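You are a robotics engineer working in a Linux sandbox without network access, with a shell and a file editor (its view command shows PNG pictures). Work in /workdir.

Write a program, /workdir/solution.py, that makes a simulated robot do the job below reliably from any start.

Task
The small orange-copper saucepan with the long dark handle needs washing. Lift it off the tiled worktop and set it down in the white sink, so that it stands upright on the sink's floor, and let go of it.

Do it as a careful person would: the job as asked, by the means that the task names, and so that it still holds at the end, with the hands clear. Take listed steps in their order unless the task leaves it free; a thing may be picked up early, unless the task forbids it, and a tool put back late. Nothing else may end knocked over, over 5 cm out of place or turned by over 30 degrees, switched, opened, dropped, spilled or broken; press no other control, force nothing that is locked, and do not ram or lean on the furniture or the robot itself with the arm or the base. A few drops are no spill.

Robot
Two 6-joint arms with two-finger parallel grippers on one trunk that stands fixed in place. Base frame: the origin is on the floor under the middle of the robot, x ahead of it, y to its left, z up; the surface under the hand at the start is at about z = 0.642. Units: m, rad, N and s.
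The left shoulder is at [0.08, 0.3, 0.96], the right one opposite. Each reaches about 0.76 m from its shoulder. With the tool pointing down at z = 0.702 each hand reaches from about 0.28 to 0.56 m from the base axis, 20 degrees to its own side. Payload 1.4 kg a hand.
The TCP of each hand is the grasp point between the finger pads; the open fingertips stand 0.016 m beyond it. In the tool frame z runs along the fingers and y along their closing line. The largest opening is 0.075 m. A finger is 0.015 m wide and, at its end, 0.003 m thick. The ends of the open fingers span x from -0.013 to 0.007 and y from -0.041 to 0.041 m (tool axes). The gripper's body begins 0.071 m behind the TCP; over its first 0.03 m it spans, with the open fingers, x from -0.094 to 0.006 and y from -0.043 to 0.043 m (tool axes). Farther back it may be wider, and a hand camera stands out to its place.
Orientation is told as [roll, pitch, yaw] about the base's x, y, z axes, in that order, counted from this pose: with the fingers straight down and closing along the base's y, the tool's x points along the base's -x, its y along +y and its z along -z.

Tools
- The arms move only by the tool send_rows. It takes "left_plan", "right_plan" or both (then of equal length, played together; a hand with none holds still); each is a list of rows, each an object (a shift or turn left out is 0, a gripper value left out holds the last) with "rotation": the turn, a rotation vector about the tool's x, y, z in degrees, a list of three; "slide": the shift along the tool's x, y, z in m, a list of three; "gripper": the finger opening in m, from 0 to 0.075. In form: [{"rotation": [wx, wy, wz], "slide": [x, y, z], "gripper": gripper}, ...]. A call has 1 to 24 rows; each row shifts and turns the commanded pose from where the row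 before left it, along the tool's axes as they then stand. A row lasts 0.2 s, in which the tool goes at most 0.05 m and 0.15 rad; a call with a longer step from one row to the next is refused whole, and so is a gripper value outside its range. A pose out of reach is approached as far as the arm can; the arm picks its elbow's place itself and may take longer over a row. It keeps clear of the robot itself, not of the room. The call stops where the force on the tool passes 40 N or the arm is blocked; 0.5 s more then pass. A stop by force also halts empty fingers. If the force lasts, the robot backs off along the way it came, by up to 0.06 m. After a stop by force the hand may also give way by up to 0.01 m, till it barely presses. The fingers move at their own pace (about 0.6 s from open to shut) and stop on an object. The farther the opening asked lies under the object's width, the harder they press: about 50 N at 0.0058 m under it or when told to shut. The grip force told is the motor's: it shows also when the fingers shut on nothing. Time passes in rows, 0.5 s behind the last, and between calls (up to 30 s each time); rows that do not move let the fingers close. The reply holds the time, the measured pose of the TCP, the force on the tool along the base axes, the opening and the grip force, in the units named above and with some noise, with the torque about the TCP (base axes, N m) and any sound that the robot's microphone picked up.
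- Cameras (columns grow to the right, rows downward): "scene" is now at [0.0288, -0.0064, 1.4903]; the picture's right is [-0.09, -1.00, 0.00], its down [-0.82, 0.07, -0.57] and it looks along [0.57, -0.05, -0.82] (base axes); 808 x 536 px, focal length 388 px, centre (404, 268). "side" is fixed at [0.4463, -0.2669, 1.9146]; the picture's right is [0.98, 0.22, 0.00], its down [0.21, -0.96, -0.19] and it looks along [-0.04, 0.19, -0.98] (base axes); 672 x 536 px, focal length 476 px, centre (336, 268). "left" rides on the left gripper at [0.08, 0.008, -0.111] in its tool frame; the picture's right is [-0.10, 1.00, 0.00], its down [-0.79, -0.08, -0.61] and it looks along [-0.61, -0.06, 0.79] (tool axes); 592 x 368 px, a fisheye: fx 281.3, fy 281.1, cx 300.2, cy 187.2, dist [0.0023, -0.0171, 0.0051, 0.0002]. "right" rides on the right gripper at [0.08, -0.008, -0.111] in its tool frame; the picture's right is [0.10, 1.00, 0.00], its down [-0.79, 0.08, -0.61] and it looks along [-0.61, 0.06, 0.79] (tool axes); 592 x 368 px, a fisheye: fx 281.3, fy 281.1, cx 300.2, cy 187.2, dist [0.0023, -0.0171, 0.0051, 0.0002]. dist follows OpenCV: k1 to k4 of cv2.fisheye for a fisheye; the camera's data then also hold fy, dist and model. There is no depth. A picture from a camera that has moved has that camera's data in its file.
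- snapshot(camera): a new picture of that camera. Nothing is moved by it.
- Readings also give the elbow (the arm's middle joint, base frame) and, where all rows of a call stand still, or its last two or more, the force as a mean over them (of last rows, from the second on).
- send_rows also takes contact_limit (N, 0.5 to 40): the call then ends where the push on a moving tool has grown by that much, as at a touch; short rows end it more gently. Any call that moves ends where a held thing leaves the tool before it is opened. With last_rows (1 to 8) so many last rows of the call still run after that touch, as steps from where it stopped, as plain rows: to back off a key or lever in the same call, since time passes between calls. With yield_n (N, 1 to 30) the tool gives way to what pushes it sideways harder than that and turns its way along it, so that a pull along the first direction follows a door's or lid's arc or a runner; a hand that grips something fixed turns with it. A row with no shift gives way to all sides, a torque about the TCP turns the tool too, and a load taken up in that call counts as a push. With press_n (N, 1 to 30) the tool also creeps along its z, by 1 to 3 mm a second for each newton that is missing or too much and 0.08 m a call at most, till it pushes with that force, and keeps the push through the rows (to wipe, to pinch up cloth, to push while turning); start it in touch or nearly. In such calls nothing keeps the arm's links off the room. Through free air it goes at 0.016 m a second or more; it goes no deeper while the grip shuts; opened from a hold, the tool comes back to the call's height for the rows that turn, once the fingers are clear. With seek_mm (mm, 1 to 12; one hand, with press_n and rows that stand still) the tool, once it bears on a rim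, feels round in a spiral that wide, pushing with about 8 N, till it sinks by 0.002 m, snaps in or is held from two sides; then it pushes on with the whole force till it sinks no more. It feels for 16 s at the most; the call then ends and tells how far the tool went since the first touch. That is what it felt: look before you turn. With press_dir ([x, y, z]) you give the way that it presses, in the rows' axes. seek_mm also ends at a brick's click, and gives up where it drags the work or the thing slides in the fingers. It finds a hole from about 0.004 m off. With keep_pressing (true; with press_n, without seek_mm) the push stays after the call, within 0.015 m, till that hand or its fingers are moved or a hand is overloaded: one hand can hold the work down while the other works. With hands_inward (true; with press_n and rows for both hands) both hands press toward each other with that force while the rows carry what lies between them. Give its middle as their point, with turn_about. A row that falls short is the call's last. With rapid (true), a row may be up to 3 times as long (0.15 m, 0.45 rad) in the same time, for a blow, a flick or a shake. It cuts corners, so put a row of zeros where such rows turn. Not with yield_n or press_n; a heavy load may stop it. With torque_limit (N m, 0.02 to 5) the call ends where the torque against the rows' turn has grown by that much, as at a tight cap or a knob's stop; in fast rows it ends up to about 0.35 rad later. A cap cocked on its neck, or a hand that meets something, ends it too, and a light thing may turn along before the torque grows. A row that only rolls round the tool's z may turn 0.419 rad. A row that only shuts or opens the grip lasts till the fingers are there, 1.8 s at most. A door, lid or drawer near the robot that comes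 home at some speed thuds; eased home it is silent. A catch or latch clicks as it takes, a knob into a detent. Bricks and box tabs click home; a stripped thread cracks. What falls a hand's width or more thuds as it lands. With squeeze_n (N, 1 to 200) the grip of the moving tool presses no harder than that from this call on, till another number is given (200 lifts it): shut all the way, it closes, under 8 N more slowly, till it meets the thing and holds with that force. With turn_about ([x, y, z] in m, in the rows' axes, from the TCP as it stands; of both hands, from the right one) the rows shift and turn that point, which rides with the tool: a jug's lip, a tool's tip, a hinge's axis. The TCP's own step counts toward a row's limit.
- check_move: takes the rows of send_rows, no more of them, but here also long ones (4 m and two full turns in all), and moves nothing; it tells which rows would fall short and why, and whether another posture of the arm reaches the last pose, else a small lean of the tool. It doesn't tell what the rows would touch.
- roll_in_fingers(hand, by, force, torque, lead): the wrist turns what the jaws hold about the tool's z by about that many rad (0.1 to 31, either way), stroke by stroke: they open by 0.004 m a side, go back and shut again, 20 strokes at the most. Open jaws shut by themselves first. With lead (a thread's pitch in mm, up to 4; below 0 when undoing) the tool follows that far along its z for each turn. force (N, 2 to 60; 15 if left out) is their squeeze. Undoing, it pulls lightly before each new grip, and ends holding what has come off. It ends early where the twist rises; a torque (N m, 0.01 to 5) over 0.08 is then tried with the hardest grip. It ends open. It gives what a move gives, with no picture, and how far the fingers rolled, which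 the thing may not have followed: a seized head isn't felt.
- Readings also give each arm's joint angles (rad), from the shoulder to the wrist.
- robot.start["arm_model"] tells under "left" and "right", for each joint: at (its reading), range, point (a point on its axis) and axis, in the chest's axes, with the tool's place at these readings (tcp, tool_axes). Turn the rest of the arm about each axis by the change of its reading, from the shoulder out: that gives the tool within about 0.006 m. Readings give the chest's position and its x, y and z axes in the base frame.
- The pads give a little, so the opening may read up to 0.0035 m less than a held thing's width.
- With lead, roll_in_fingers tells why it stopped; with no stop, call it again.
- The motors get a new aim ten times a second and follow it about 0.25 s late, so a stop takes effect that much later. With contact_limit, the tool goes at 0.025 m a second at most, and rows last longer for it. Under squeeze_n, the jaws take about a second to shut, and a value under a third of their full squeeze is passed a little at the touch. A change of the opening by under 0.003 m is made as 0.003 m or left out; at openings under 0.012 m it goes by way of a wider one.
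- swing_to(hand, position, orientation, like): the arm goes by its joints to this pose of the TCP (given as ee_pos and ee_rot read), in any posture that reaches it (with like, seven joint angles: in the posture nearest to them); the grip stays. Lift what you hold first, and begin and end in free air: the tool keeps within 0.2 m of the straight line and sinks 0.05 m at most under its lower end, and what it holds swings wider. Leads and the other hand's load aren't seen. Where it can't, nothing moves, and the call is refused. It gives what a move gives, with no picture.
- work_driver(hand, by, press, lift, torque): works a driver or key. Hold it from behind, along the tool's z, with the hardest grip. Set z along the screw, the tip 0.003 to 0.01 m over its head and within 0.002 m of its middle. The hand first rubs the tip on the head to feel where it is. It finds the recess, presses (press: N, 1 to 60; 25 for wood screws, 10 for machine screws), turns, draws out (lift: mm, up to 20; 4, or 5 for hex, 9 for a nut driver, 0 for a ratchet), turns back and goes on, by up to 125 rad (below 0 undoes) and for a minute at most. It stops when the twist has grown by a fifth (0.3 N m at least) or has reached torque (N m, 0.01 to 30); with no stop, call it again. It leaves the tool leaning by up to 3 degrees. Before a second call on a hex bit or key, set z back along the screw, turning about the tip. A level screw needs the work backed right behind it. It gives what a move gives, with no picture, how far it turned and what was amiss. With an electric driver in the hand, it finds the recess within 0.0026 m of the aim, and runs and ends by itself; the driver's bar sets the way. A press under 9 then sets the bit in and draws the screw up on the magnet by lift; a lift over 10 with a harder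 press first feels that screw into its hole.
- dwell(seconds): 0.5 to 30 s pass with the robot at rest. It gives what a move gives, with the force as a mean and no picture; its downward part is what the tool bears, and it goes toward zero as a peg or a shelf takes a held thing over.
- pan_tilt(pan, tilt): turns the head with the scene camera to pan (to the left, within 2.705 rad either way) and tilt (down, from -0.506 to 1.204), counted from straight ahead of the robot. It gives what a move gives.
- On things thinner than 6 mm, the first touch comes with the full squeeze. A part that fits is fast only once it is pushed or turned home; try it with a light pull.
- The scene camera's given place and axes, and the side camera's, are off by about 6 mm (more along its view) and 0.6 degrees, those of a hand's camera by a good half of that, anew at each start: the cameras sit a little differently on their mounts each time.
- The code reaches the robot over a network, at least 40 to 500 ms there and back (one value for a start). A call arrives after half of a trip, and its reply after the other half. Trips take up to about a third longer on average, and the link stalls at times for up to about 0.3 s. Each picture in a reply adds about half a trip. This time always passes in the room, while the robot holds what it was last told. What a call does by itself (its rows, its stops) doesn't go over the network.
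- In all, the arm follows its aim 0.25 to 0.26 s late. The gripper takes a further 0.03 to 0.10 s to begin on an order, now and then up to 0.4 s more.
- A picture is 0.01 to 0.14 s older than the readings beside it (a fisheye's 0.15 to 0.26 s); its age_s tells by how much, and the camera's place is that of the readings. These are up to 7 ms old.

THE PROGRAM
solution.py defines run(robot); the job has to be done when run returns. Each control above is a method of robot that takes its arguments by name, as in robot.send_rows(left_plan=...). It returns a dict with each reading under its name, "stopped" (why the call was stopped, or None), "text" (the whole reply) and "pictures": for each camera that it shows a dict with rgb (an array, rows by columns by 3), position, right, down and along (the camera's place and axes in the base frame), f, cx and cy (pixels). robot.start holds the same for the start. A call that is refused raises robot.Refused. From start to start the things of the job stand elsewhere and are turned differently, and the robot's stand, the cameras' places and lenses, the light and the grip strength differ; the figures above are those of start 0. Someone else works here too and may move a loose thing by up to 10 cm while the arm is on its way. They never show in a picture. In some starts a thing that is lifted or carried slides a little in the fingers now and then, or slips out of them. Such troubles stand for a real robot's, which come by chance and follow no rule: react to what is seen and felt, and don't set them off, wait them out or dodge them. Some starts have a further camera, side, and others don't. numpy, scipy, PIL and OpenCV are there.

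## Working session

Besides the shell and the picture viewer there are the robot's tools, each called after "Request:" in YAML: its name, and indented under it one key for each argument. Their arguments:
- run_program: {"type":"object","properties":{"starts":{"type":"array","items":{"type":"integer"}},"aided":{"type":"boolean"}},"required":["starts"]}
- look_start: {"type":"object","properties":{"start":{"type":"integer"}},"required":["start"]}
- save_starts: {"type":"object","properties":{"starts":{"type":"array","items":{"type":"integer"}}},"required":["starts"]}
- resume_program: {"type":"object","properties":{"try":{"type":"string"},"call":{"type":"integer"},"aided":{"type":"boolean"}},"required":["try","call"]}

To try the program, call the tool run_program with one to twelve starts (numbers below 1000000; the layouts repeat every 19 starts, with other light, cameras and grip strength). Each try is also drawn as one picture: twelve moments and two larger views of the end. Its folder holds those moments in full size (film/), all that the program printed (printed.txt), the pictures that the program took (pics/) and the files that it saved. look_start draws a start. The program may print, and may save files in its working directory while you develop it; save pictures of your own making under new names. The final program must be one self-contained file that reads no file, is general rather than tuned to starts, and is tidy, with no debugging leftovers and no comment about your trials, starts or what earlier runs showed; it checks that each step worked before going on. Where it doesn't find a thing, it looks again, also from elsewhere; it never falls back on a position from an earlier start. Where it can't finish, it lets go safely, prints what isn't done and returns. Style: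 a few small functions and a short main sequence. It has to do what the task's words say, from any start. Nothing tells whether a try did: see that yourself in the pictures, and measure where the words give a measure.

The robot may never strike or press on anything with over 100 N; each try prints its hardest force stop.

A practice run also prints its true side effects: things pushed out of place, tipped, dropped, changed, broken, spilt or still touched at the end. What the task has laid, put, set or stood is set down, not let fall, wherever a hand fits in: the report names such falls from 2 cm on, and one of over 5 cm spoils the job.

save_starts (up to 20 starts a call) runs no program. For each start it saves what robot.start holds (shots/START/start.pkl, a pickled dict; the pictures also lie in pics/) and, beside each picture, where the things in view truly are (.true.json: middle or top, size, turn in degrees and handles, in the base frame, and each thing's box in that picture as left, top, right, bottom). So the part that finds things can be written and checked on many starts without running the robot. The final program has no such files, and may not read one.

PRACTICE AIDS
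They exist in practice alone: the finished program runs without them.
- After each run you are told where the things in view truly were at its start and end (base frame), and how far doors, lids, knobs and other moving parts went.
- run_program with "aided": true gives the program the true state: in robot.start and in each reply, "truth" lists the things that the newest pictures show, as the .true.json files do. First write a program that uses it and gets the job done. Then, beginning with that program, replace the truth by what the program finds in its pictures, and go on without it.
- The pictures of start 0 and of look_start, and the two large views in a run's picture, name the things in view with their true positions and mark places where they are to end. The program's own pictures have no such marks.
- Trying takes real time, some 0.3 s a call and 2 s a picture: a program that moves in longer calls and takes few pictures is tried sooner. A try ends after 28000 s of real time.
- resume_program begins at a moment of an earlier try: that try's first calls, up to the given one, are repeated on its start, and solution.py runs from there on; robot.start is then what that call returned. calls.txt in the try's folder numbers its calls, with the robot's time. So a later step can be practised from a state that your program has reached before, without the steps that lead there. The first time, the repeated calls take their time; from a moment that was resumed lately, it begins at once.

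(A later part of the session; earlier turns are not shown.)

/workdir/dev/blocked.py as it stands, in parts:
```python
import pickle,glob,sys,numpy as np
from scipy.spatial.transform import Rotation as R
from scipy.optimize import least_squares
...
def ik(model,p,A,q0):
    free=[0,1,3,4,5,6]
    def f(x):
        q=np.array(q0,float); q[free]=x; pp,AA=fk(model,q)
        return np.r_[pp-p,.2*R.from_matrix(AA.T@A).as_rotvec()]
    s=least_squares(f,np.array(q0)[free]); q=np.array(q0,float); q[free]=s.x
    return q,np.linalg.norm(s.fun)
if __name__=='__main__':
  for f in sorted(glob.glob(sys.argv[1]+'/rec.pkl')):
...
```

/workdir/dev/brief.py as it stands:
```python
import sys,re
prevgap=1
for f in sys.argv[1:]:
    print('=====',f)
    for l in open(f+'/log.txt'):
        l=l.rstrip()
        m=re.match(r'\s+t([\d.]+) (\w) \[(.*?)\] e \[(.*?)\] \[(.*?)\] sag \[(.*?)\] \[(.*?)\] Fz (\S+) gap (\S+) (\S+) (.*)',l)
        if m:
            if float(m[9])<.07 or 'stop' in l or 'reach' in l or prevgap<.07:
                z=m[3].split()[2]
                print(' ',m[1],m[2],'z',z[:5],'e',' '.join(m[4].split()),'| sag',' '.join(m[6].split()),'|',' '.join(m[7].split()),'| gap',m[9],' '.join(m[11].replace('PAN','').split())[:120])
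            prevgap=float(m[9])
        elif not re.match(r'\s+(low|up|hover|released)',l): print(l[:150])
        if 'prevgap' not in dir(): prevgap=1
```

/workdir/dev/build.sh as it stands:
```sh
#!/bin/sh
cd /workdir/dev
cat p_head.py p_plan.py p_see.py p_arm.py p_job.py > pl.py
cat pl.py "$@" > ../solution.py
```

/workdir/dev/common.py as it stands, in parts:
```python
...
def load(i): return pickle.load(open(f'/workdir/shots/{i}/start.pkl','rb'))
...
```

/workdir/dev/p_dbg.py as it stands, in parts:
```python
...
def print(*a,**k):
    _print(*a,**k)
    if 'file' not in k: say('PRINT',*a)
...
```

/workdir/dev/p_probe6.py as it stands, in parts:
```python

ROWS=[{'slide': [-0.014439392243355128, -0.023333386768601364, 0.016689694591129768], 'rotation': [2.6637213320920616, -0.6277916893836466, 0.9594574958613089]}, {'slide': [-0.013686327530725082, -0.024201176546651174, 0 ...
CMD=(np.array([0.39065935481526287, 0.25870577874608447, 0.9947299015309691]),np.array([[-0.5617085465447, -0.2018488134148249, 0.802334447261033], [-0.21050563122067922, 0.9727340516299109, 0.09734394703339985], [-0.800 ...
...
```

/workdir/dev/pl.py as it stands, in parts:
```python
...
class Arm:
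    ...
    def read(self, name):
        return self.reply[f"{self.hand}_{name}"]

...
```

Request:
run_program:
  starts: [445,407,312,415,206,426,66,46]
  aided: true

```text
start 445: the program ran to its end; ended at 163 s after 86 calls; force stops 0; side effects: none; picture: runs/047_start445/film.png
truly, at the start (base frame, m): small copper saucepan middle [0.446, 0.359, 0.915], turned 157.0 degrees; kitchen sink inside top [0.568, -0.2, 0.642], turned -90.0 degrees; toaster browning dial middle [0.592, 0.52, 0.898], turned to 100.0 degrees (shut 0.0, open 250.0); odds and ends drawer middle [0.523, 0.489, 0.68], slid to 0.0 (shut 0.0, open 0.328); toaster lever middle [0.701, 0.55, 0.986], slid to -0.0 (shut 0.0, open 0.076)
truly, at the end (base frame, m): small copper saucepan middle [0.575, -0.127, 0.697], turned 110.0 degrees; kitchen sink inside top [0.568, -0.2, 0.642], turned -90.0 degrees; toaster browning dial middle [0.592, 0.52, 0.898], turned to 100.0 degrees (shut 0.0, open 250.0); toaster cancel button middle [0.595, 0.58, 0.898], slid to -0.0 (shut 0.0, open 0.002)
truly, parts that move: toaster browning dial turns from 0 (shut) to 250 (open) degrees: 100 at the start, 100 to 100 on the way, 100 at the end; odds and ends drawer slides from 0 (shut) to 328 (open) mm: 0 at the start, 0 to 0 on the way, 0 at the end; toaster lever slides from 0 (shut) to 76 (open) mm: -0 at the start, -0 to -0 on the way, -0 at the end; second tap spout turns from 0 (shut) to 60 (open) degrees: 0 at the start, 0 to 0 on the way, 0 at the end; second cold tap turns from 0 (shut) to 85 (open) degrees: 0 at the start, 0 to 0 on the way, 0 at the end; toaster cancel button slides from 0 (shut) to 2 (open) mm: -0 at the start, -0 to -0 on the way, -0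 at the end; second hot tap turns from 0 (shut) to 85 (open) degrees: 0 at the start, 0 to 0 on the way, 0 at the end; sink cupboard left door turns from 0 (shut) to 100 (open) degrees: 0 at the start, 0 to 0 on the way, 0 at the end
Starting afresh: the pan is not where it was.
Starting afresh: the pan is not where it was.
The saucepan stands upright in the sink.

start 407: the program ran to its end; ended at 329 s after 140 calls; force stops 0; side effects: none; picture: runs/047_start407/film.png
truly, at the start (base frame, m): small copper saucepan middle [0.452, 0.359, 0.915], turned 159.0 degrees; kitchen sink inside top [0.568, -0.2, 0.642], turned -90.0 degrees; toaster browning dial middle [0.592, 0.52, 0.898], turned to 100.0 degrees (shut 0.0, open 250.0); odds and ends drawer middle [0.523, 0.489, 0.68], slid to 0.0 (shut 0.0, open 0.328); toaster lever middle [0.701, 0.55, 0.986], slid to -0.0 (shut 0.0, open 0.076); kettle switch middle [0.623, 0.863, 0.898], turned to 0.0 degrees (shut 0.0, open 14.0)
truly, at the end (base frame, m): small copper saucepan middle [0.574, -0.112, 0.697], turned 105.0 degrees; kitchen sink inside top [0.568, -0.2, 0.642], turned -90.0 degrees; toaster browning dial middle [0.592, 0.52, 0.898], turned to 100.0 degrees (shut 0.0, open 250.0)
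truly, parts that move: toaster browning dial turns from 0 (shut) to 250 (open) degrees: 100 at the start, 100 to 100 on the way, 100 at the end; odds and ends drawer slides from 0 (shut) to 328 (open) mm: 0 at the start, 0 to 0 on the way, 0 at the end; toaster lever slides from 0 (shut) to 76 (open) mm: -0 at the start, -0 to -0 on the way, -0 at the end; kettle switch turns from 0 (shut) to 14 (open) degrees: 0 at the start, 0 to 0 on the way, 0 at the end; second tap spout turns from 0 (shut) to 60 (open) degrees: 0 at the start, 0 to 0 on the way, 0 at the end; second cold tap turns from 0 (shut) to 85 (open) degrees: 0 at the start, 0 to 0 on the way, 0 at the end; toaster cancel button slides from 0 (shut) to 2 (open) mm: -0 at the start, -0 to -0 on the way, -0 at the end; second hot tap turns from 0 (shut) to 85 (open) degrees: 0 at the start, 0 to 0 on the way, 0 at the end
Starting afresh: the pan is not where it was.
Starting afresh: stopped in row 7 (right hand): the arm was blocked; the commanded pose is now the measured one.
Starting afresh: stopped in row 6 (right hand): the held thing left the tool; the commanded pose is now the measured one.
The saucepan stands upright in the sink.

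start 312: the program ran to its end; ended at 161 s after 78 calls; force stops 0; side effects: none; picture: runs/047_start312/film.png
truly, at the start (base frame, m): small copper saucepan middle [0.446, 0.359, 0.915], turned 157.0 degrees; kitchen sink inside top [0.568, -0.2, 0.642], turned -90.0 degrees; toaster browning dial middle [0.592, 0.52, 0.898], turned to 100.0 degrees (shut 0.0, open 250.0); odds and ends drawer middle [0.523, 0.489, 0.68], slid to 0.0 (shut 0.0, open 0.328); toaster lever middle [0.701, 0.55, 0.986], slid to -0.0 (shut 0.0, open 0.076); kettle switch middle [0.623, 0.863, 0.898], turned to 0.0 degrees (shut 0.0, open 14.0)
truly, at the end (base frame, m): small copper saucepan middle [0.597, -0.119, 0.697], turned -99.0 degrees; kitchen sink inside top [0.568, -0.2, 0.642], turned -90.0 degrees; toaster browning dial middle [0.592, 0.52, 0.898], turned to 100.0 degrees (shut 0.0, open 250.0)
truly, parts that move: toaster browning dial turns from 0 (shut) to 250 (open) degrees: 100 at the start, 100 to 100 on the way, 100 at the end; odds and ends drawer slides from 0 (shut) to 328 (open) mm: 0 at the start, 0 to 0 on the way, 0 at the end; toaster lever slides from 0 (shut) to 76 (open) mm: -0 at the start, -0 to -0 on the way, -0 at the end; kettle switch turns from 0 (shut) to 14 (open) degrees: 0 at the start, 0 to 0 on the way, 0 at the end; second tap spout turns from 0 (shut) to 60 (open) degrees: 0 at the start, 0 to 0 on the way, 0 at the end; second cold tap turns from 0 (shut) to 85 (open) degrees: 0 at the start, 0 to 0 on the way, 0 at the end; second hot tap turns from 0 (shut) to 85 (open) degrees: 0 at the start, 0 to 0 on the way, 0 at the end; sink cupboard left door turns from 0 (shut) to 100 (open) degrees: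 0 at the start, 0 to 0 on the way, 0 at the end
Starting afresh: the pan is not where it was.
The saucepan stands upright in the sink.

start 415: the program ran to its end; ended at 135 s after 66 calls; force stops 0; side effects: none; picture: runs/047_start415/film.png
truly, at the start (base frame, m): small copper saucepan middle [0.546, 0.284, 0.915], turned -124.0 degrees; kitchen sink inside top [0.518, -0.2, 0.642], turned -90.0 degrees; toaster browning dial middle [0.542, 0.52, 0.898], turned to 100.0 degrees (shut 0.0, open 250.0); odds and ends drawer middle [0.473, 0.489, 0.68], slid to 0.0 (shut 0.0, open 0.328); toaster lever middle [0.651, 0.55, 0.986], slid to -0.0 (shut 0.0, open 0.076); second cold tap middle [0.795, -0.29, 0.976], turned to 0.0 degrees (shut 0.0, open 85.0); toaster middle [0.682, 0.55, 0.955], turned -90.0 degrees; kettle switch middle [0.573, 0.863, 0.898], turned to 0.0 degrees (shut 0.0, open 14.0); second tap spout middle [0.717, -0.2, 1.142], turned to 0.0 degrees (shut 0.0, open 60.0)
truly, at the end (base frame, m): small copper saucepan middle [0.553, -0.195, 0.697], turned -97.0 degrees; kitchen sink inside top [0.518, -0.2, 0.642], turned -90.0 degrees; toaster browning dial middle [0.542, 0.52, 0.898], turned to 100.0 degrees (shut 0.0, open 250.0)
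truly, parts that move: toaster browning dial turns from 0 (shut) to 250 (open) degrees: 100 at the start, 100 to 100 on the way, 100 at the end; odds and ends drawer slides from 0 (shut) to 328 (open) mm: 0 at the start, 0 to 0 on the way, 0 at the end; toaster lever slides from 0 (shut) to 76 (open) mm: -0 at the start, -0 to -0 on the way, -0 at the end; second cold tap turns from 0 (shut) to 85 (open) degrees: 0 at the start, 0 to 0 on the way, 0 at the end; kettle switch turns from 0 (shut) to 14 (open) degrees: 0 at the start, 0 to 0 on the way, 0 at the end; second tap spout turns from 0 (shut) to 60 (open) degrees: 0 at the start, 0 to 0 on the way, 0 at the end; second hot tap turns from 0 (shut) to 85 (open) degrees: 0 at the start, 0 to 0 on the way, 0 at the end; sink cupboard left door turns from 0 (shut) to 100 (open) degrees: 0 at the start, 0 to 0 on the way, 0 at the end
The saucepan stands upright in the sink.

start 206: the program ran to its end; ended at 123 s after 65 calls; force stops 0; side effects: none; picture: runs/047_start206/film.png
truly, at the start (base frame, m): small copper saucepan middle [0.546, 0.284, 0.915], turned -124.0 degrees; kitchen sink inside top [0.518, -0.2, 0.642], turned -90.0 degrees; toaster browning dial middle [0.542, 0.52, 0.898], turned to 100.0 degrees (shut 0.0, open 250.0); odds and ends drawer middle [0.473, 0.489, 0.68], slid to 0.0 (shut 0.0, open 0.328); toaster lever middle [0.651, 0.55, 0.986], slid to -0.0 (shut 0.0, open 0.076); second cold tap middle [0.795, -0.29, 0.976], turned to 0.0 degrees (shut 0.0, open 85.0); toaster middle [0.682, 0.55, 0.955], turned -90.0 degrees; kettle switch middle [0.573, 0.863, 0.898], turned to 0.0 degrees (shut 0.0, open 14.0); second tap spout middle [0.717, -0.2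, 1.142], turned to 0.0 degrees (shut 0.0, open 60.0)
truly, at the end (base frame, m): small copper saucepan middle [0.549, -0.194, 0.697], turned -98.0 degrees; kitchen sink inside top [0.518, -0.2, 0.642], turned -90.0 degrees; toaster browning dial middle [0.542, 0.52, 0.898], turned to 100.0 degrees (shut 0.0, open 250.0)
truly, parts that move: toaster browning dial turns from 0 (shut) to 250 (open) degrees: 100 at the start, 100 to 100 on the way, 100 at the end; odds and ends drawer slides from 0 (shut) to 328 (open) mm: 0 at the start, 0 to 0 on the way, 0 at the end; toaster lever slides from 0 (shut) to 76 (open) mm: -0 at the start, -0 to -0 on the way, -0 at the end; second cold tap turns from 0 (shut) to 85 (open) degrees: 0 at the start, 0 to 0 on the way, 0 at the end; kettle switch turns from 0 (shut) to 14 (open) degrees: 0 at the start, 0 to 0 on the way, 0 at the end; second tap spout turns from 0 (shut) to 60 (open) degrees: 0 at the start, 0 to 0 on the way, 0 at the end; second hot tap turns from 0 (shut) to 85 (open) degrees: 0 at the start, 0 to 0 on the way, 0 at the end; sink cupboard left door turns from 0 (shut) to 100 (open) degrees: 0 at the start, 0 to 0 on the way, 0 at the end
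The saucepan stands upright in the sink.

start 426: the program ran to its end; ended at 130 s after 65 calls; force stops 0; side effects: none; picture: runs/047_start426/film.png
truly, at the start (base frame, m): small copper saucepan middle [0.446, 0.359, 0.915], turned 157.0 degrees; kitchen sink inside top [0.568, -0.2, 0.642], turned -90.0 degrees; toaster browning dial middle [0.592, 0.52, 0.898], turned to 100.0 degrees (shut 0.0, open 250.0); odds and ends drawer middle [0.523, 0.489, 0.68], slid to 0.0 (shut 0.0, open 0.328); toaster lever middle [0.701, 0.55, 0.986], slid to -0.0 (shut 0.0, open 0.076)
truly, at the end (base frame, m): small copper saucepan middle [0.635, -0.115, 0.697], turned -85.0 degrees; kitchen sink inside top [0.568, -0.2, 0.642], turned -90.0 degrees; toaster browning dial middle [0.592, 0.52, 0.898], turned to 100.0 degrees (shut 0.0, open 250.0)
truly, parts that move: toaster browning dial turns from 0 (shut) to 250 (open) degrees: 100 at the start, 100 to 100 on the way, 100 at the end; odds and ends drawer slides from 0 (shut) to 328 (open) mm: 0 at the start, 0 to 0 on the way, 0 at the end; toaster lever slides from 0 (shut) to 76 (open) mm: -0 at the start, -0 to -0 on the way, -0 at the end; second tap spout turns from 0 (shut) to 60 (open) degrees: 0 at the start, 0 to 0 on the way, 0 at the end; second cold tap turns from 0 (shut) to 85 (open) degrees: 0 at the start, 0 to 0 on the way, 0 at the end; second hot tap turns from 0 (shut) to 85 (open) degrees: 0 at the start, 0 to 0 on the way, 0 at the end; sink cupboard left door turns from 0 (shut) to 100 (open) degrees: 0 at the start, 0 to 0 on the way, 0 at the end
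The saucepan stands upright in the sink.

start 66: the program ran to its end; ended at 129 s after 63 calls; force stops 0; side effects: none; picture: runs/047_start66/film.png
truly, at the start (base frame, m): small copper saucepan middle [0.398, 0.359, 0.915], turned -115.0 degrees; kitchen sink inside top [0.518, -0.25, 0.642], turned -90.0 degrees; toaster cancel button middle [0.545, 0.53, 0.898], slid to -0.0 (shut 0.0, open 0.002); toaster browning dial middle [0.542, 0.47, 0.898], turned to 100.0 degrees (shut 0.0, open 250.0); odds and ends drawer middle [0.473, 0.439, 0.68], slid to 0.0 (shut 0.0, open 0.328); kettle switch middle [0.573, 0.813, 0.898], turned to 0.0 degrees (shut 0.0, open 14.0); second cold tap middle [0.795, -0.34, 0.976], turned to 0.0 degrees (shut 0.0, open 85.0); second tap spout middle [0.717, -0.25, 1.142], turned to 0.0 degrees (shut 0.0, open 60.0); toaster lever middle [0.651, 0.5, 0.986], slid to -0.0 (shut 0.0, open 0.076); tea towel drawer middle [0.473, 0.886, 0.68], slid to -0.0 (shut 0.0, open 0.328); second hot tap middle [0.795, -0.16, 0.976], turned to 0.0 degrees (shut 0.0, open 85.0); toaster middle [0.682, 0.5, 0.955], turned -90.0 degrees
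truly, at the end (base frame, m): small copper saucepan middle [0.523, -0.245, 0.697], turned -96.0 degrees; kitchen sink inside top [0.518, -0.25, 0.642], turned -90.0 degrees; toaster cancel button middle [0.545, 0.53, 0.898], slid to -0.0 (shut 0.0, open 0.002); toaster browning dial middle [0.542, 0.47, 0.898], turned to 100.0 degrees (shut 0.0, open 250.0)
truly, parts that move: toaster cancel button slides from 0 (shut) to 2 (open) mm: -0 at the start, -0 to -0 on the way, -0 at the end; toaster browning dial turns from 0 (shut) to 250 (open) degrees: 100 at the start, 100 to 100 on the way, 100 at the end; odds and ends drawer slides from 0 (shut) to 328 (open) mm: 0 at the start, 0 to 0 on the way, 0 at the end; kettle switch turns from 0 (shut) to 14 (open) degrees: 0 at the start, 0 to 0 on the way, 0 at the end; second cold tap turns from 0 (shut) to 85 (open) degrees: 0 at the start, 0 to 0 on the way, 0 at the end; second tap spout turns from 0 (shut) to 60 (open) degrees: 0 at the start, 0 to 0 on the way, 0 at the end; toaster lever slides from 0 (shut) to 76 (open) mm: -0 at the start, -0 to -0 on the way, -0 at the end; tea towel drawer slides from 0 (shut) to 328 (open) mm: -0 at the start, -0 to -0 on the way, -0 at the end
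The saucepan stands upright in the sink.

start 46: the program ran to its end; ended at 124 s after 66 calls; force stops 0; side effects: none; picture: runs/047_start46/film.png
truly, at the start (base frame, m): small copper saucepan middle [0.446, 0.359, 0.915], turned 157.0 degrees; kitchen sink inside top [0.568, -0.2, 0.642], turned -90.0 degrees; toaster cancel button middle [0.595, 0.58, 0.898], slid to -0.0 (shut 0.0, open 0.002); toaster browning dial middle [0.592, 0.52, 0.898], turned to 100.0 degrees (shut 0.0, open 250.0); odds and ends drawer middle [0.523, 0.489, 0.68], slid to 0.0 (shut 0.0, open 0.328); toaster lever middle [0.701, 0.55, 0.986], slid to -0.0 (shut 0.0, open 0.076)
truly, at the end (base frame, m): small copper saucepan middle [0.576, -0.128, 0.697], turned 114.0 degrees; kitchen sink inside top [0.568, -0.2, 0.642], turned -90.0 degrees; toaster browning dial middle [0.592, 0.52, 0.898], turned to 100.0 degrees (shut 0.0, open 250.0); toaster cancel button middle [0.595, 0.58, 0.898], slid to -0.0 (shut 0.0, open 0.002)
truly, parts that move: toaster cancel button slides from 0 (shut) to 2 (open) mm: -0 at the start, -0 to -0 on the way, -0 at the end; toaster browning dial turns from 0 (shut) to 250 (open) degrees: 100 at the start, 100 to 100 on the way, 100 at the end; odds and ends drawer slides from 0 (shut) to 328 (open) mm: 0 at the start, 0 to 0 on the way, 0 at the end; toaster lever slides from 0 (shut) to 76 (open) mm: -0 at the start, -0 to -0 on the way, -0 at the end; second tap spout turns from 0 (shut) to 60 (open) degrees: 0 at the start, 0 to 0 on the way, 0 at the end; second cold tap turns from 0 (shut) to 85 (open) degrees: 0 at the start, 0 to 0 on the way, 0 at the end; second hot tap turns from 0 (shut) to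 85 (open) degrees: 0 at the start, 0 to 0 on the way, 0 at the end; sink cupboard left door turns from 0 (shut) to 100 (open) degrees: 0 at the start, 0 to 0 on the way, 0 at the end
The saucepan stands upright in the sink.
```

```bash
cd /workdir; python3 dev/brief.py runs/047_start407 | sed -n '/ r z/,$p' | grep -v "fit " | cut -c1-170 | head -50; for s in 445 426 312 66; do python3 dev/brief.py runs/047_start$s | grep -v "fit " | tac | sed '/PLAN.*0.642)/q' | tac | cut -c1-150; done; python3 dev/blocked.py 'runs/047_start407' 
```

```text
  184.9 r z 0.915 e -1 1 7 | sag 1 -1 -7 | 0 1 -1 | gap 0.0084 [0.435 0.226] 120 tilt 2 pitch -2 low 0.860
  186.4 r z 0.941 e -2 2 -18 | sag 2 -2 18 | 0 -1 -1 | gap 0.008 [0.433 0.223] 121 tilt 1 pitch -1 low 0.860
  188.5 r z 0.967 e -13 -19 -39 | sag 14 17 56 | 2 -9 -3 | gap 0.007 [0.42 0.203] 126 tilt 3 pitch -2 low 0.860
  191.4 r z 0.967 e -18 -26 -42 | sag 27 35 101 | 3 -19 -5 | gap 0.0066 [0.417 0.198] 127 tilt 1 pitch -1 low 0.860 stopped in row 7 (right hand): the arm was blocked; th
PRINT Starting afresh: stopped in row 7 (right hand): the arm was blocked; the commanded pose is now the measured one.
  192.9 r z 0.924 e 0 2 0 | sag 0 -2 0 | 1 0 0 | gap 0.0063 [0.416 0.196] 124 tilt 2 pitch -2 low 0.861
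  194.1 r z 0.916 e 1 2 6 | sag -1 -2 -6 | 0 0 0 | gap 0.0063 [0.416 0.196] 124 tilt 2 pitch -3 low 0.862
  195.9 r z 0.916 e 8 16 18 | sag -8 -16 -18 | -1 5 1 | gap 0.0224 [0.418 0.195] 124 tilt 1 pitch -1 low 0.860
  197.4 r z 0.936 e 8 15 16 | sag -8 -15 -16 | -1 6 1 | gap 0.0224 [0.418 0.195] 124 tilt 1 pitch -1 low 0.860
  199.4 r z 0.936 e 9 15 19 | sag -9 -15 -19 | -1 6 1 | gap 0.0745 [0.418 0.195] 124 tilt 1 pitch -1 low 0.860
PLAN [0.422 0.201 2.199] (np.float64(0.032), 'right', 1, array([ 52., -40.]), array([ 0.02, -0.  ]), 110, 0.642) sink [ 0.58  -0.19   0.005]
  237.7 r z 0.914 e 0 1 13 | sag 0 -1 -13 | 0 1 0 | gap 0.0066 [0.417 0.194] 123 tilt 3 pitch -4 low 0.862
  239.4 r z 0.943 e -5 -6 -12 | sag 5 6 12 | 1 -2 -2 | gap 0.0066 [0.419 0.197] 123 tilt 5 pitch -4 low 0.860
  241.5 r z 0.972 e -9 -15 -34 | sag 14 21 47 | 3 -8 -5 | gap 0.0066 [0.42 0.197] 123 tilt 9 pitch -7 low 0.860
  243.8 r z 0.972 e -3 -4 -20 | sag 13 21 70 | 4 -11 -7 | gap 0.0066 [0.427 0.209] 123 tilt 6 pitch -6 low 0.877
  246.4 r z 0.972 e 12 18 83 | sag -1 0 -12 | -1 1 0 | gap 0.0 [0.424 0.214] 124 tilt 1 pitch -1 low 0.860 stopped in row 6 (right hand): the held thing left the tool; th
PRINT Starting afresh: stopped in row 6 (right hand): the held thing left the tool; the commanded pose is now the measured one.
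  252.2 r z 1.06 e 157 205 -1 | sag -157 -205 1 | 27 0 51 | gap 0.0 [0.424 0.214] 124 tilt 1 pitch -1 low 0.859
  255.3 r z 1.06 e -1 -4 1 | sag 1 4 -1 | 0 0 0 | gap 0.0 [0.424 0.214] 124 tilt 1 pitch -1 low 0.859
  257.7 r z 1.06 e -1 -3 1 | sag 1 3 -1 | 0 0 0 | gap 0.0745 [0.424 0.214] 124 tilt 1 pitch -1 low 0.859
PLAN [0.427 0.22  2.199] (np.float64(0.032), 'right', 1, array([ 52., -30.]), array([ 0.02, -0.  ]), 110, 0.642) sink [ 0.58  -0.19   0.005]
  283.9 r z 0.909 e -1 4 9 | sag 1 -4 -9 | 0 1 1 | gap 0.0095 [0.424 0.206] 116 tilt 2 pitch -2 low 0.860
  285.4 r z 0.936 e -7 -2 -14 | sag 7 2 14 | 1 -2 -1 | gap 0.0095 [0.422 0.203] 116 tilt 3 pitch -3 low 0.860
  287.4 r z 0.963 e -9 -16 -33 | sag 16 17 47 | 3 -7 -6 | gap 0.0095 [0.425 0.189] 116 tilt 8 pitch -6 low 0.861
  289.7 r z 0.963 e -1 -4 -21 | sag 12 17 70 | 4 -9 -8 | gap 0.0095 [0.433 0.201] 115 tilt 4 pitch -3 low 0.876
  291.9 r z 0.963 e -3 -3 2 | sag 12 17 69 | 4 -10 -9 | gap 0.0095 [0.431 0.203] 116 tilt 2 pitch -2 low 0.902
  299.1 r z 0.71 e -19 4 22 | sag 32 7 35 | 3 -5 -9 | gap 0.0077 [ 0.58 -0.194] 103 tilt 10 pitch 9 low 0.667
  301.4 r z 0.7 e -6 -2 -1 | sag 6 2 1 | 1 -3 -2 | gap 0.0073 [ 0.595 -0.198] 104 tilt 4 pitch 4 low 0.642
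  302.6 r z 0.7 e -6 -3 -1 | sag 6 3 1 | 1 -3 -2 | gap 0.0073 [ 0.595 -0.198] 104 tilt 4 pitch 4 low 0.642
  303.8 r z 0.692 e -6 -2 6 | sag 6 2 -6 | 1 -3 -2 | gap 0.0073 [ 0.596 -0.198] 104 tilt 4 pitch 3 low 0.643
  305.0 r z 0.692 e -6 -2 6 | sag 6 2 -6 | 1 -3 -2 | gap 0.0073 [ 0.596 -0.198] 104 tilt 4 pitch 3 low 0.643
  306.7 r z 0.692 e 2 3 6 | sag -2 -3 -6 | 0 -1 0 | gap 0.0217 [ 0.596 -0.195] 105 tilt 0 pitch 0 low 0.641
  308.2 r z 0.712 e -2 2 -7 | sag 2 -2 7 | 0 -1 -1 | gap 0.0213 [ 0.596 -0.195] 105 tilt 0 pitch 0 low 0.641
  311.2 r z 0.712 e -2 1 -8 | sag 2 -1 8 | 0 -1 -1 | gap 0.0749 [ 0.596 -0.195] 105 tilt 0 pitch 0 low 0.641
PRINT The saucepan stands upright in the sink.
PLAN [0.438 0.224 2.121] (np.float64(0.035), 'right', 1, array([ 52., -50.]), array([ 0.04, -0.  ]), 109, 0.642) sink [ 0.575 -0.197 -0.01 ]
  129.1 r z 0.912 e -3 0 3 | sag 3 0 -3 | 0 0 0 | gap 0.01 [0.433 0.221] 121 tilt 2 pitch -1 low 0.859
  130.0 r z 0.936 e -3 1 -20 | sag 3 -1 20 | 1 -1 -1 | gap 0.0099 [0.43 0.218] 121 tilt 2 pitch -1 low 0.859
  131.6 r z 0.96 e -11 -15 -40 | sag 14 14 60 | 2 -8 -2 | gap 0.0089 [0.422 0.201] 124 tilt 3 pitch -2 low 0.861
  133.5 r z 0.96 e -7 -11 -11 | sag 17 18 73 | 2 -12 -3 | gap 0.0089 [0.425 0.204] 124 tilt 2 pitch 0 low 0.889
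  135.1 r z 0.96 e -2 -3 -1 | sag 16 18 75 | 2 -12 -3 | gap 0.0089 [0.43 0.212] 124 tilt 5 pitch 1 low 0.897
  141.3 r z 0.707 e -23 4 18 | sag 39 7 44 | 2 -7 -9 | gap 0.0089 [ 0.586 -0.206] 109 tilt 10 pitch 9 low 0.660
  143.3 r z 0.697 e -14 -3 -6 | sag 14 3 6 | 0 -3 -3 | gap 0.0089 [ 0.596 -0.208] 110 tilt 3 pitch 1 low 0.643
  144.1 r z 0.697 e -14 -3 -6 | sag 14 3 6 | 0 -3 -3 | gap 0.0089 [ 0.596 -0.208] 110 tilt 3 pitch 1 low 0.643
  144.8 r z 0.689 e -11 -3 1 | sag 11 3 -1 | 0 -3 -3 | gap 0.0089 [ 0.599 -0.208] 110 tilt 2 pitch 1 low 0.643
  145.6 r z 0.681 e -7 -2 7 | sag 7 2 -7 | 0 -3 -3 | gap 0.0093 [ 0.604 -0.208] 109 tilt 2 pitch 0 low 0.642
  146.4 r z 0.681 e -7 -2 7 | sag 7 2 -7 | 0 -3 -3 | gap 0.0093 [ 0.604 -0.208] 109 tilt 2 pitch 0 low 0.642
  147.8 r z 0.681 e -2 1 4 | sag 2 -1 -4 | 0 0 -1 | gap 0.0222 [ 0.604 -0.207] 110 tilt 0 pitch 0 low 0.641
  148.7 r z 0.701 e -7 1 -13 | sag 7 -1 13 | 0 -1 -1 | gap 0.0223 [ 0.604 -0.207] 110 tilt 0 pitch 0 low 0.641
  150.7 r z 0.701 e -7 1 -14 | sag 7 -1 14 | 0 -1 -1 | gap 0.075 [ 0.604 -0.207] 110 tilt 0 pitch 0 low 0.641
PRINT The saucepan stands upright in the sink.
PLAN [ 0.412  0.245 -1.597] (np.float64(0.042), 'right', 1, array([ 52., 150.]), array([0.06, 0.15]), -89, 0.642) sink [ 0.57 -0.19  0.02]
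  95.9 r z 0.913 e 0 5 13 | sag 0 -5 -13 | 0 1 -1 | gap 0.0086 [0.417 0.231] -94 tilt 1 pitch 0 low 0.859
  97.2 r z 0.942 e -7 9 -14 | sag 7 -9 14 | 2 -1 -2 | gap 0.008 [0.414 0.228] -90 tilt 1 pitch -1 low 0.860
  98.9 r z 0.971 e -9 -15 -42 | sag 15 6 56 | 3 -8 -2 | gap 0.0077 [0.415 0.192] -90 tilt 2 pitch 2 low 0.862
  101.2 r z 0.971 e -3 -8 -2 | sag 14 8 60 | 2 -9 -2 | gap 0.0077 [0.422 0.197] -91 tilt 4 pitch -2 low 0.898
  107.1 r z 0.718 e -27 -5 9 | sag 39 12 47 | 3 -8 -8 | gap 0.0067 [ 0.602 -0.05 ] -89 tilt 16 pitch -16 low 0.645
  109.0 r z 0.708 e -9 2 6 | sag 9 -2 -6 | 1 -1 -3 | gap 0.0064 [ 0.622 -0.04 ] -86 tilt 13 pitch -11 low 0.642
  109.9 r z 0.708 e -9 2 6 | sag 9 -2 -6 | 1 -1 -3 | gap 0.0064 [ 0.622 -0.04 ] -86 tilt 13 pitch -11 low 0.642
  110.8 r z 0.708 e -9 2 6 | sag 9 -2 -6 | 1 -1 -3 | gap 0.0064 [ 0.622 -0.04 ] -86 tilt 13 pitch -11 low 0.642
  112.3 r z 0.708 e 0 4 9 | sag 0 -4 -9 | 0 0 -1 | gap 0.0214 [ 0.628 -0.03 ] -85 tilt 0 pitch 0 low 0.641
  113.5 r z 0.728 e -2 4 -5 | sag 2 -4 5 | 1 0 -1 | gap 0.0214 [ 0.628 -0.03 ] -85 tilt 0 pitch 0 low 0.641
  116.0 r z 0.728 e -2 4 -6 | sag 2 -4 6 | 1 0 -1 | gap 0.0749 [ 0.628 -0.03 ] -85 tilt 0 pitch 0 low 0.641
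PRINT The saucepan stands upright in the sink.
PLAN [ 0.408  0.21  -1.44 ] (0.045, 'right', 1, array([ 45., 150.]), array([0.06, 0.18]), -100, 0.642) sink [ 0.563 -0.207  0.   ]
  123.5 r z 0.905 e 1 3 12 | sag -1 -3 -12 | 0 1 -1 | gap 0.0077 [0.415 0.217] -84 tilt 4 pitch -1 low 0.860
  124.7 r z 0.933 e -9 -2 -17 | sag 9 2 17 | 1 -3 -1 | gap 0.0073 [0.411 0.215] -81 tilt 2 pitch 0 low 0.861
  126.4 r z 0.961 e -8 -8 -19 | sag 17 9 36 | 3 -7 -3 | gap 0.0075 [0.419 0.206] -82 tilt 0 pitch 0 low 0.885
  128.0 r z 0.961 e -3 -4 -21 | sag 17 11 58 | 3 -9 -3 | gap 0.0075 [0.424 0.209] -82 tilt 2 pitch -1 low 0.881
  129.8 r z 0.961 e 0 -1 1 | sag 15 10 59 | 3 -9 -3 | gap 0.0075 [0.427 0.212] -82 tilt 5 pitch -2 low 0.902
  136.0 r z 0.708 e -21 -7 11 | sag 39 11 46 | 4 -8 -5 | gap 0.0075 [ 0.601 -0.042] -101 tilt 5 pitch -5 low 0.662
  138.0 r z 0.698 e -18 -4 -6 | sag 18 4 6 | 2 -4 -3 | gap 0.0073 [ 0.606 -0.037] -100 tilt 0 pitch 0 low 0.641
  138.9 r z 0.698 e -18 -4 -6 | sag 18 4 6 | 2 -4 -3 | gap 0.0073 [ 0.606 -0.037] -100 tilt 0 pitch 0 low 0.641
  139.9 r z 0.69 e -18 -4 1 | sag 18 4 -1 | 2 -4 -3 | gap 0.0073 [ 0.606 -0.037] -100 tilt 0 pitch 0 low 0.641
  140.9 r z 0.682 e -13 -2 9 | sag 13 2 -9 | 2 -3 -3 | gap 0.0073 [ 0.611 -0.035] -100 tilt 1 pitch -1 low 0.643
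  141.8 r z 0.682 e -13 -2 9 | sag 13 2 -9 | 2 -3 -3 | gap 0.0073 [ 0.611 -0.035] -100 tilt 1 pitch -1 low 0.643
  143.4 r z 0.682 e -1 4 11 | sag 1 -4 -11 | 1 0 0 | gap 0.0222 [ 0.61 -0.035] -99 tilt 0 pitch 0 low 0.641
  144.6 r z 0.702 e -3 2 -6 | sag 3 -2 6 | 1 0 0 | gap 0.0222 [ 0.61 -0.035] -99 tilt 0 pitch 0 low 0.641
  146.4 r z 0.702 e -2 1 -5 | sag 2 -1 5 | 0 0 0 | gap 0.075 [ 0.61 -0.035] -99 tilt 0 pitch 0 low 0.641
PRINT The saucepan stands upright in the sink.
PLAN [ 0.372  0.181 -0.419] (np.float64(0.04), 'right', 1, array([35., 90.]), array([0.04, 0.09]), -100, 0.642) sink [ 0.508 -0.252  0.005]
  95.1 r z 0.887 e -1 -5 0 | sag 1 5 0 | 0 0 -1 | gap 0.0083 [0.38 0.179] -25 tilt 2 pitch 1 low 0.860
  96.2 r z 0.91 e -4 -1 -21 | sag 4 1 21 | 1 -1 -1 | gap 0.0078 [0.373 0.174] -23 tilt 0 pitch 1 low 0.860
  97.8 r z 0.932 e -19 -19 -33 | sag 22 19 54 | 4 -9 -2 | gap 0.0069 [0.357 0.151] -20 tilt 5 pitch 0 low 0.865
  99.9 r z 0.932 e -3 -5 7 | sag 20 18 50 | 3 -9 -2 | gap 0.0069 [0.368 0.16 ] -20 tilt 5 pitch 4 low 0.909
  106.2 r z 0.679 e -4 -16 20 | sag 26 1 29 | 1 -6 0 | gap 0.0069 [ 0.536 -0.171] -96 tilt 7 pitch 4 low 0.672
  108.1 r z 0.669 e -13 -3 -3 | sag 13 3 3 | 0 -2 0 | gap 0.0069 [ 0.531 -0.16 ] -96 tilt 1 pitch 1 low 0.642
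  109.0 r z 0.669 e -13 -3 -2 | sag 13 3 2 | 0 -2 0 | gap 0.0069 [ 0.531 -0.16 ] -96 tilt 1 pitch 1 low 0.642
  109.9 r z 0.661 e -12 -2 5 | sag 12 2 -5 | 0 -3 0 | gap 0.0069 [ 0.531 -0.16 ] -96 tilt 1 pitch 0 low 0.643
  110.8 r z 0.661 e -12 -3 5 | sag 12 3 -5 | 0 -3 0 | gap 0.0069 [ 0.532 -0.16 ] -96 tilt 1 pitch 0 low 0.642
  112.2 r z 0.661 e -2 -2 7 | sag 2 2 -7 | 0 0 0 | gap 0.0221 [ 0.532 -0.16 ] -96 tilt 0 pitch 0 low 0.641
  113.3 r z 0.681 e -4 -2 -10 | sag 4 2 10 | 0 -1 0 | gap 0.0221 [ 0.532 -0.16 ] -96 tilt 0 pitch 0 low 0.641
  115.0 r z 0.681 e -5 -5 -9 | sag 5 5 9 | 0 -1 0 | gap 0.075 [ 0.532 -0.16 ] -96 tilt 0 pitch 0 low 0.641
PRINT The saucepan stands upright in the sink.
== runs/047_start407/rec.pkl
r 188.5 5 d 0.061 dq [-0.003 -0.057 -0.022 -0.092  0.004 -0.015] q [ 1.02  0.83  0.87  0.53  1.39 -0.16] res 0.000 z 0.9282  
r 191.4 7 d 0.104 dq [-0.003 -0.122  0.035 -0.239  0.006 -0.017] q [ 1.02  0.77  0.92  0.39  1.4  -0.16] res 0.000 z 0.9282 stopped in row 7 (right hand): the arm was blocked 
r 243.8 6 d 0.074 dq [ 0.002 -0.064 -0.033 -0.115 -0.006 -0.031] q [ 0.97  0.76  0.93  0.46  1.16 -0.38] res 0.000 z 0.9515  
r 289.7 6 d 0.073 dq [-0.003 -0.085 -0.011 -0.113 -0.025 -0.028] q [ 0.9   0.77  0.92  0.54  0.98 -0.55] res 0.000 z 0.9427  
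r 291.9 6 d 0.072 dq [-0.004 -0.082 -0.    -0.139 -0.028 -0.03 ] q [ 0.91  0.74  0.91  0.54  0.97 -0.56] res 0.000 z 0.9653  
```

```bash
cd /workdir; grep -E " (188\.5|191\.4) s" runs/047_start407/calls.txt; python3 - <<'EOF'
import pickle,numpy as np
r=pickle.load(open('/workdir/runs/047_start407/rec.pkl','rb'))
k=[i for i,x in enumerate(r) if x['after']['time_s']==191.4][0]
rows=r[k]['rows']; print(np.array([x['slide']+x['rotation'] for x in rows]).round(3))
p,A=r[k-1]['cmd']
src=open('/workdir/dev/blocked.py').read()
src=src[src.index('from scipy.spatial'):src.index("if __name__")]
open('/workdir/dev/p_probe6.py','w').write('\n\n'+src+f'''

ROWS={rows!r}
MODEL={r[k]['model']!r}
CMD=(np.array({p.tolist()!r}),np.array({A.tolist()!r}))
def run(robot):
    p,A=CMD
    def go(rows):
        nonlocal p,A
        for row in rows:
            p=p+A@np.array(row.get("slide",[0,0,0])); A=A@Rotation.from_rotvec(row.get("rotation",[0,0,0]),degrees=True).as_matrix()
        r=robot.send_rows(right_plan=rows)
        M=Rotation.from_euler("xyz",r["right_ee_rot"]).as_matrix()@np.diag([-1,1,-1])
        q=np.array(r["right_joint angles"]); qc,_=ik(MODEL,p,A,q)
        print(len(rows),r["right_ee_pos"],"d %.3f a %.3f"%(np.linalg.norm(p-r["right_ee_pos"]),Rotation.from_matrix(M.T@A).magnitude()),r["right_contact_force"],(qc-q).round(3),(r["stopped"] or "")[:50],"OOR"*("out of reach" in r["text"]))
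        return r["stopped"]
    half=lambda row: dict(slide=[v/2 for v in row["slide"]],rotation=[v/2 for v in row["rotation"]])
    for row in ROWS[:5]:
        if go([half(row)]) or go([half(row)]): return
    for row in ROWS[5:]:
        if go([row]): return
''')
EOF
cd dev; ./build.sh p_probe6.py
```

```text
81 188.5 s send_rows
82 191.4 s send_rows
[[-1.200e-02 -1.000e-03 -5.000e-03  4.170e-01 -2.351e+00 -5.010e-01]
 [-1.200e-02 -2.000e-03 -4.000e-03  4.170e-01 -2.351e+00 -5.010e-01]
 [-1.200e-02 -2.000e-03 -4.000e-03  4.170e-01 -2.350e+00 -5.010e-01]
 [-1.200e-02 -2.000e-03 -3.000e-03  4.170e-01 -2.350e+00 -5.010e-01]
 [-1.200e-02 -2.000e-03 -3.000e-03  4.170e-01 -2.350e+00 -5.020e-01]
 [ 1.000e-02  2.000e-03  2.000e-03 -2.700e-01  1.566e+00  4.290e-01]
 [ 1.000e-02  2.000e-03  3.000e-03 -2.700e-01  1.566e+00  4.290e-01]]
```

```bash
cd /workdir/dev; ./build.sh; cp ../solution.py final_v5.py; wc -l ../solution.py; awk 'length>100' ../solution.py | head; diff final_v4.py final_v5.py
```

```text
755 ../solution.py
59a60,61
> SAG_GROWTH = 1.3  # a load's sag grows with the reach, by this factor at the most
> EASED = 0.75  # this part of the sag, with the joints' friction, holds a load at rest
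541,542c543,544
<         """Swing through the poses by about pace (m) a row. A load's sag grows with the reach."""
<         sag, rows = loaded * self.sag() / to_polar(self.hand, self.aim)[1], []
---
>         """Swing through the poses by about pace (m) a row; with a load, ease off at the end."""
>         sag, reach, rows = loaded * self.sag() / EASED, to_polar(self.hand, self.aim)[1], []
544c546,549
<             rows += self.rows_to(pose, sag * to_polar(self.hand, pose)[1], pace)
---
>             growth = min(to_polar(self.hand, pose)[1] / reach, SAG_GROWTH)
>             rows += self.rows_to(pose, growth * sag, pace)
>         if loaded:
>             rows += self.rows_to(self.aim, EASED * self.allowance, 0.015)
676c681,685
<     arm.move(raised, *descent, pace=CARRY_PACE, loaded=True)
---
>     try:
>         arm.move(raised, *descent, pace=CARRY_PACE, loaded=True)
>     except Trouble:
>         if np.linalg.norm((arm.aim - low)[:3]) > 0.05:
>             raise
```

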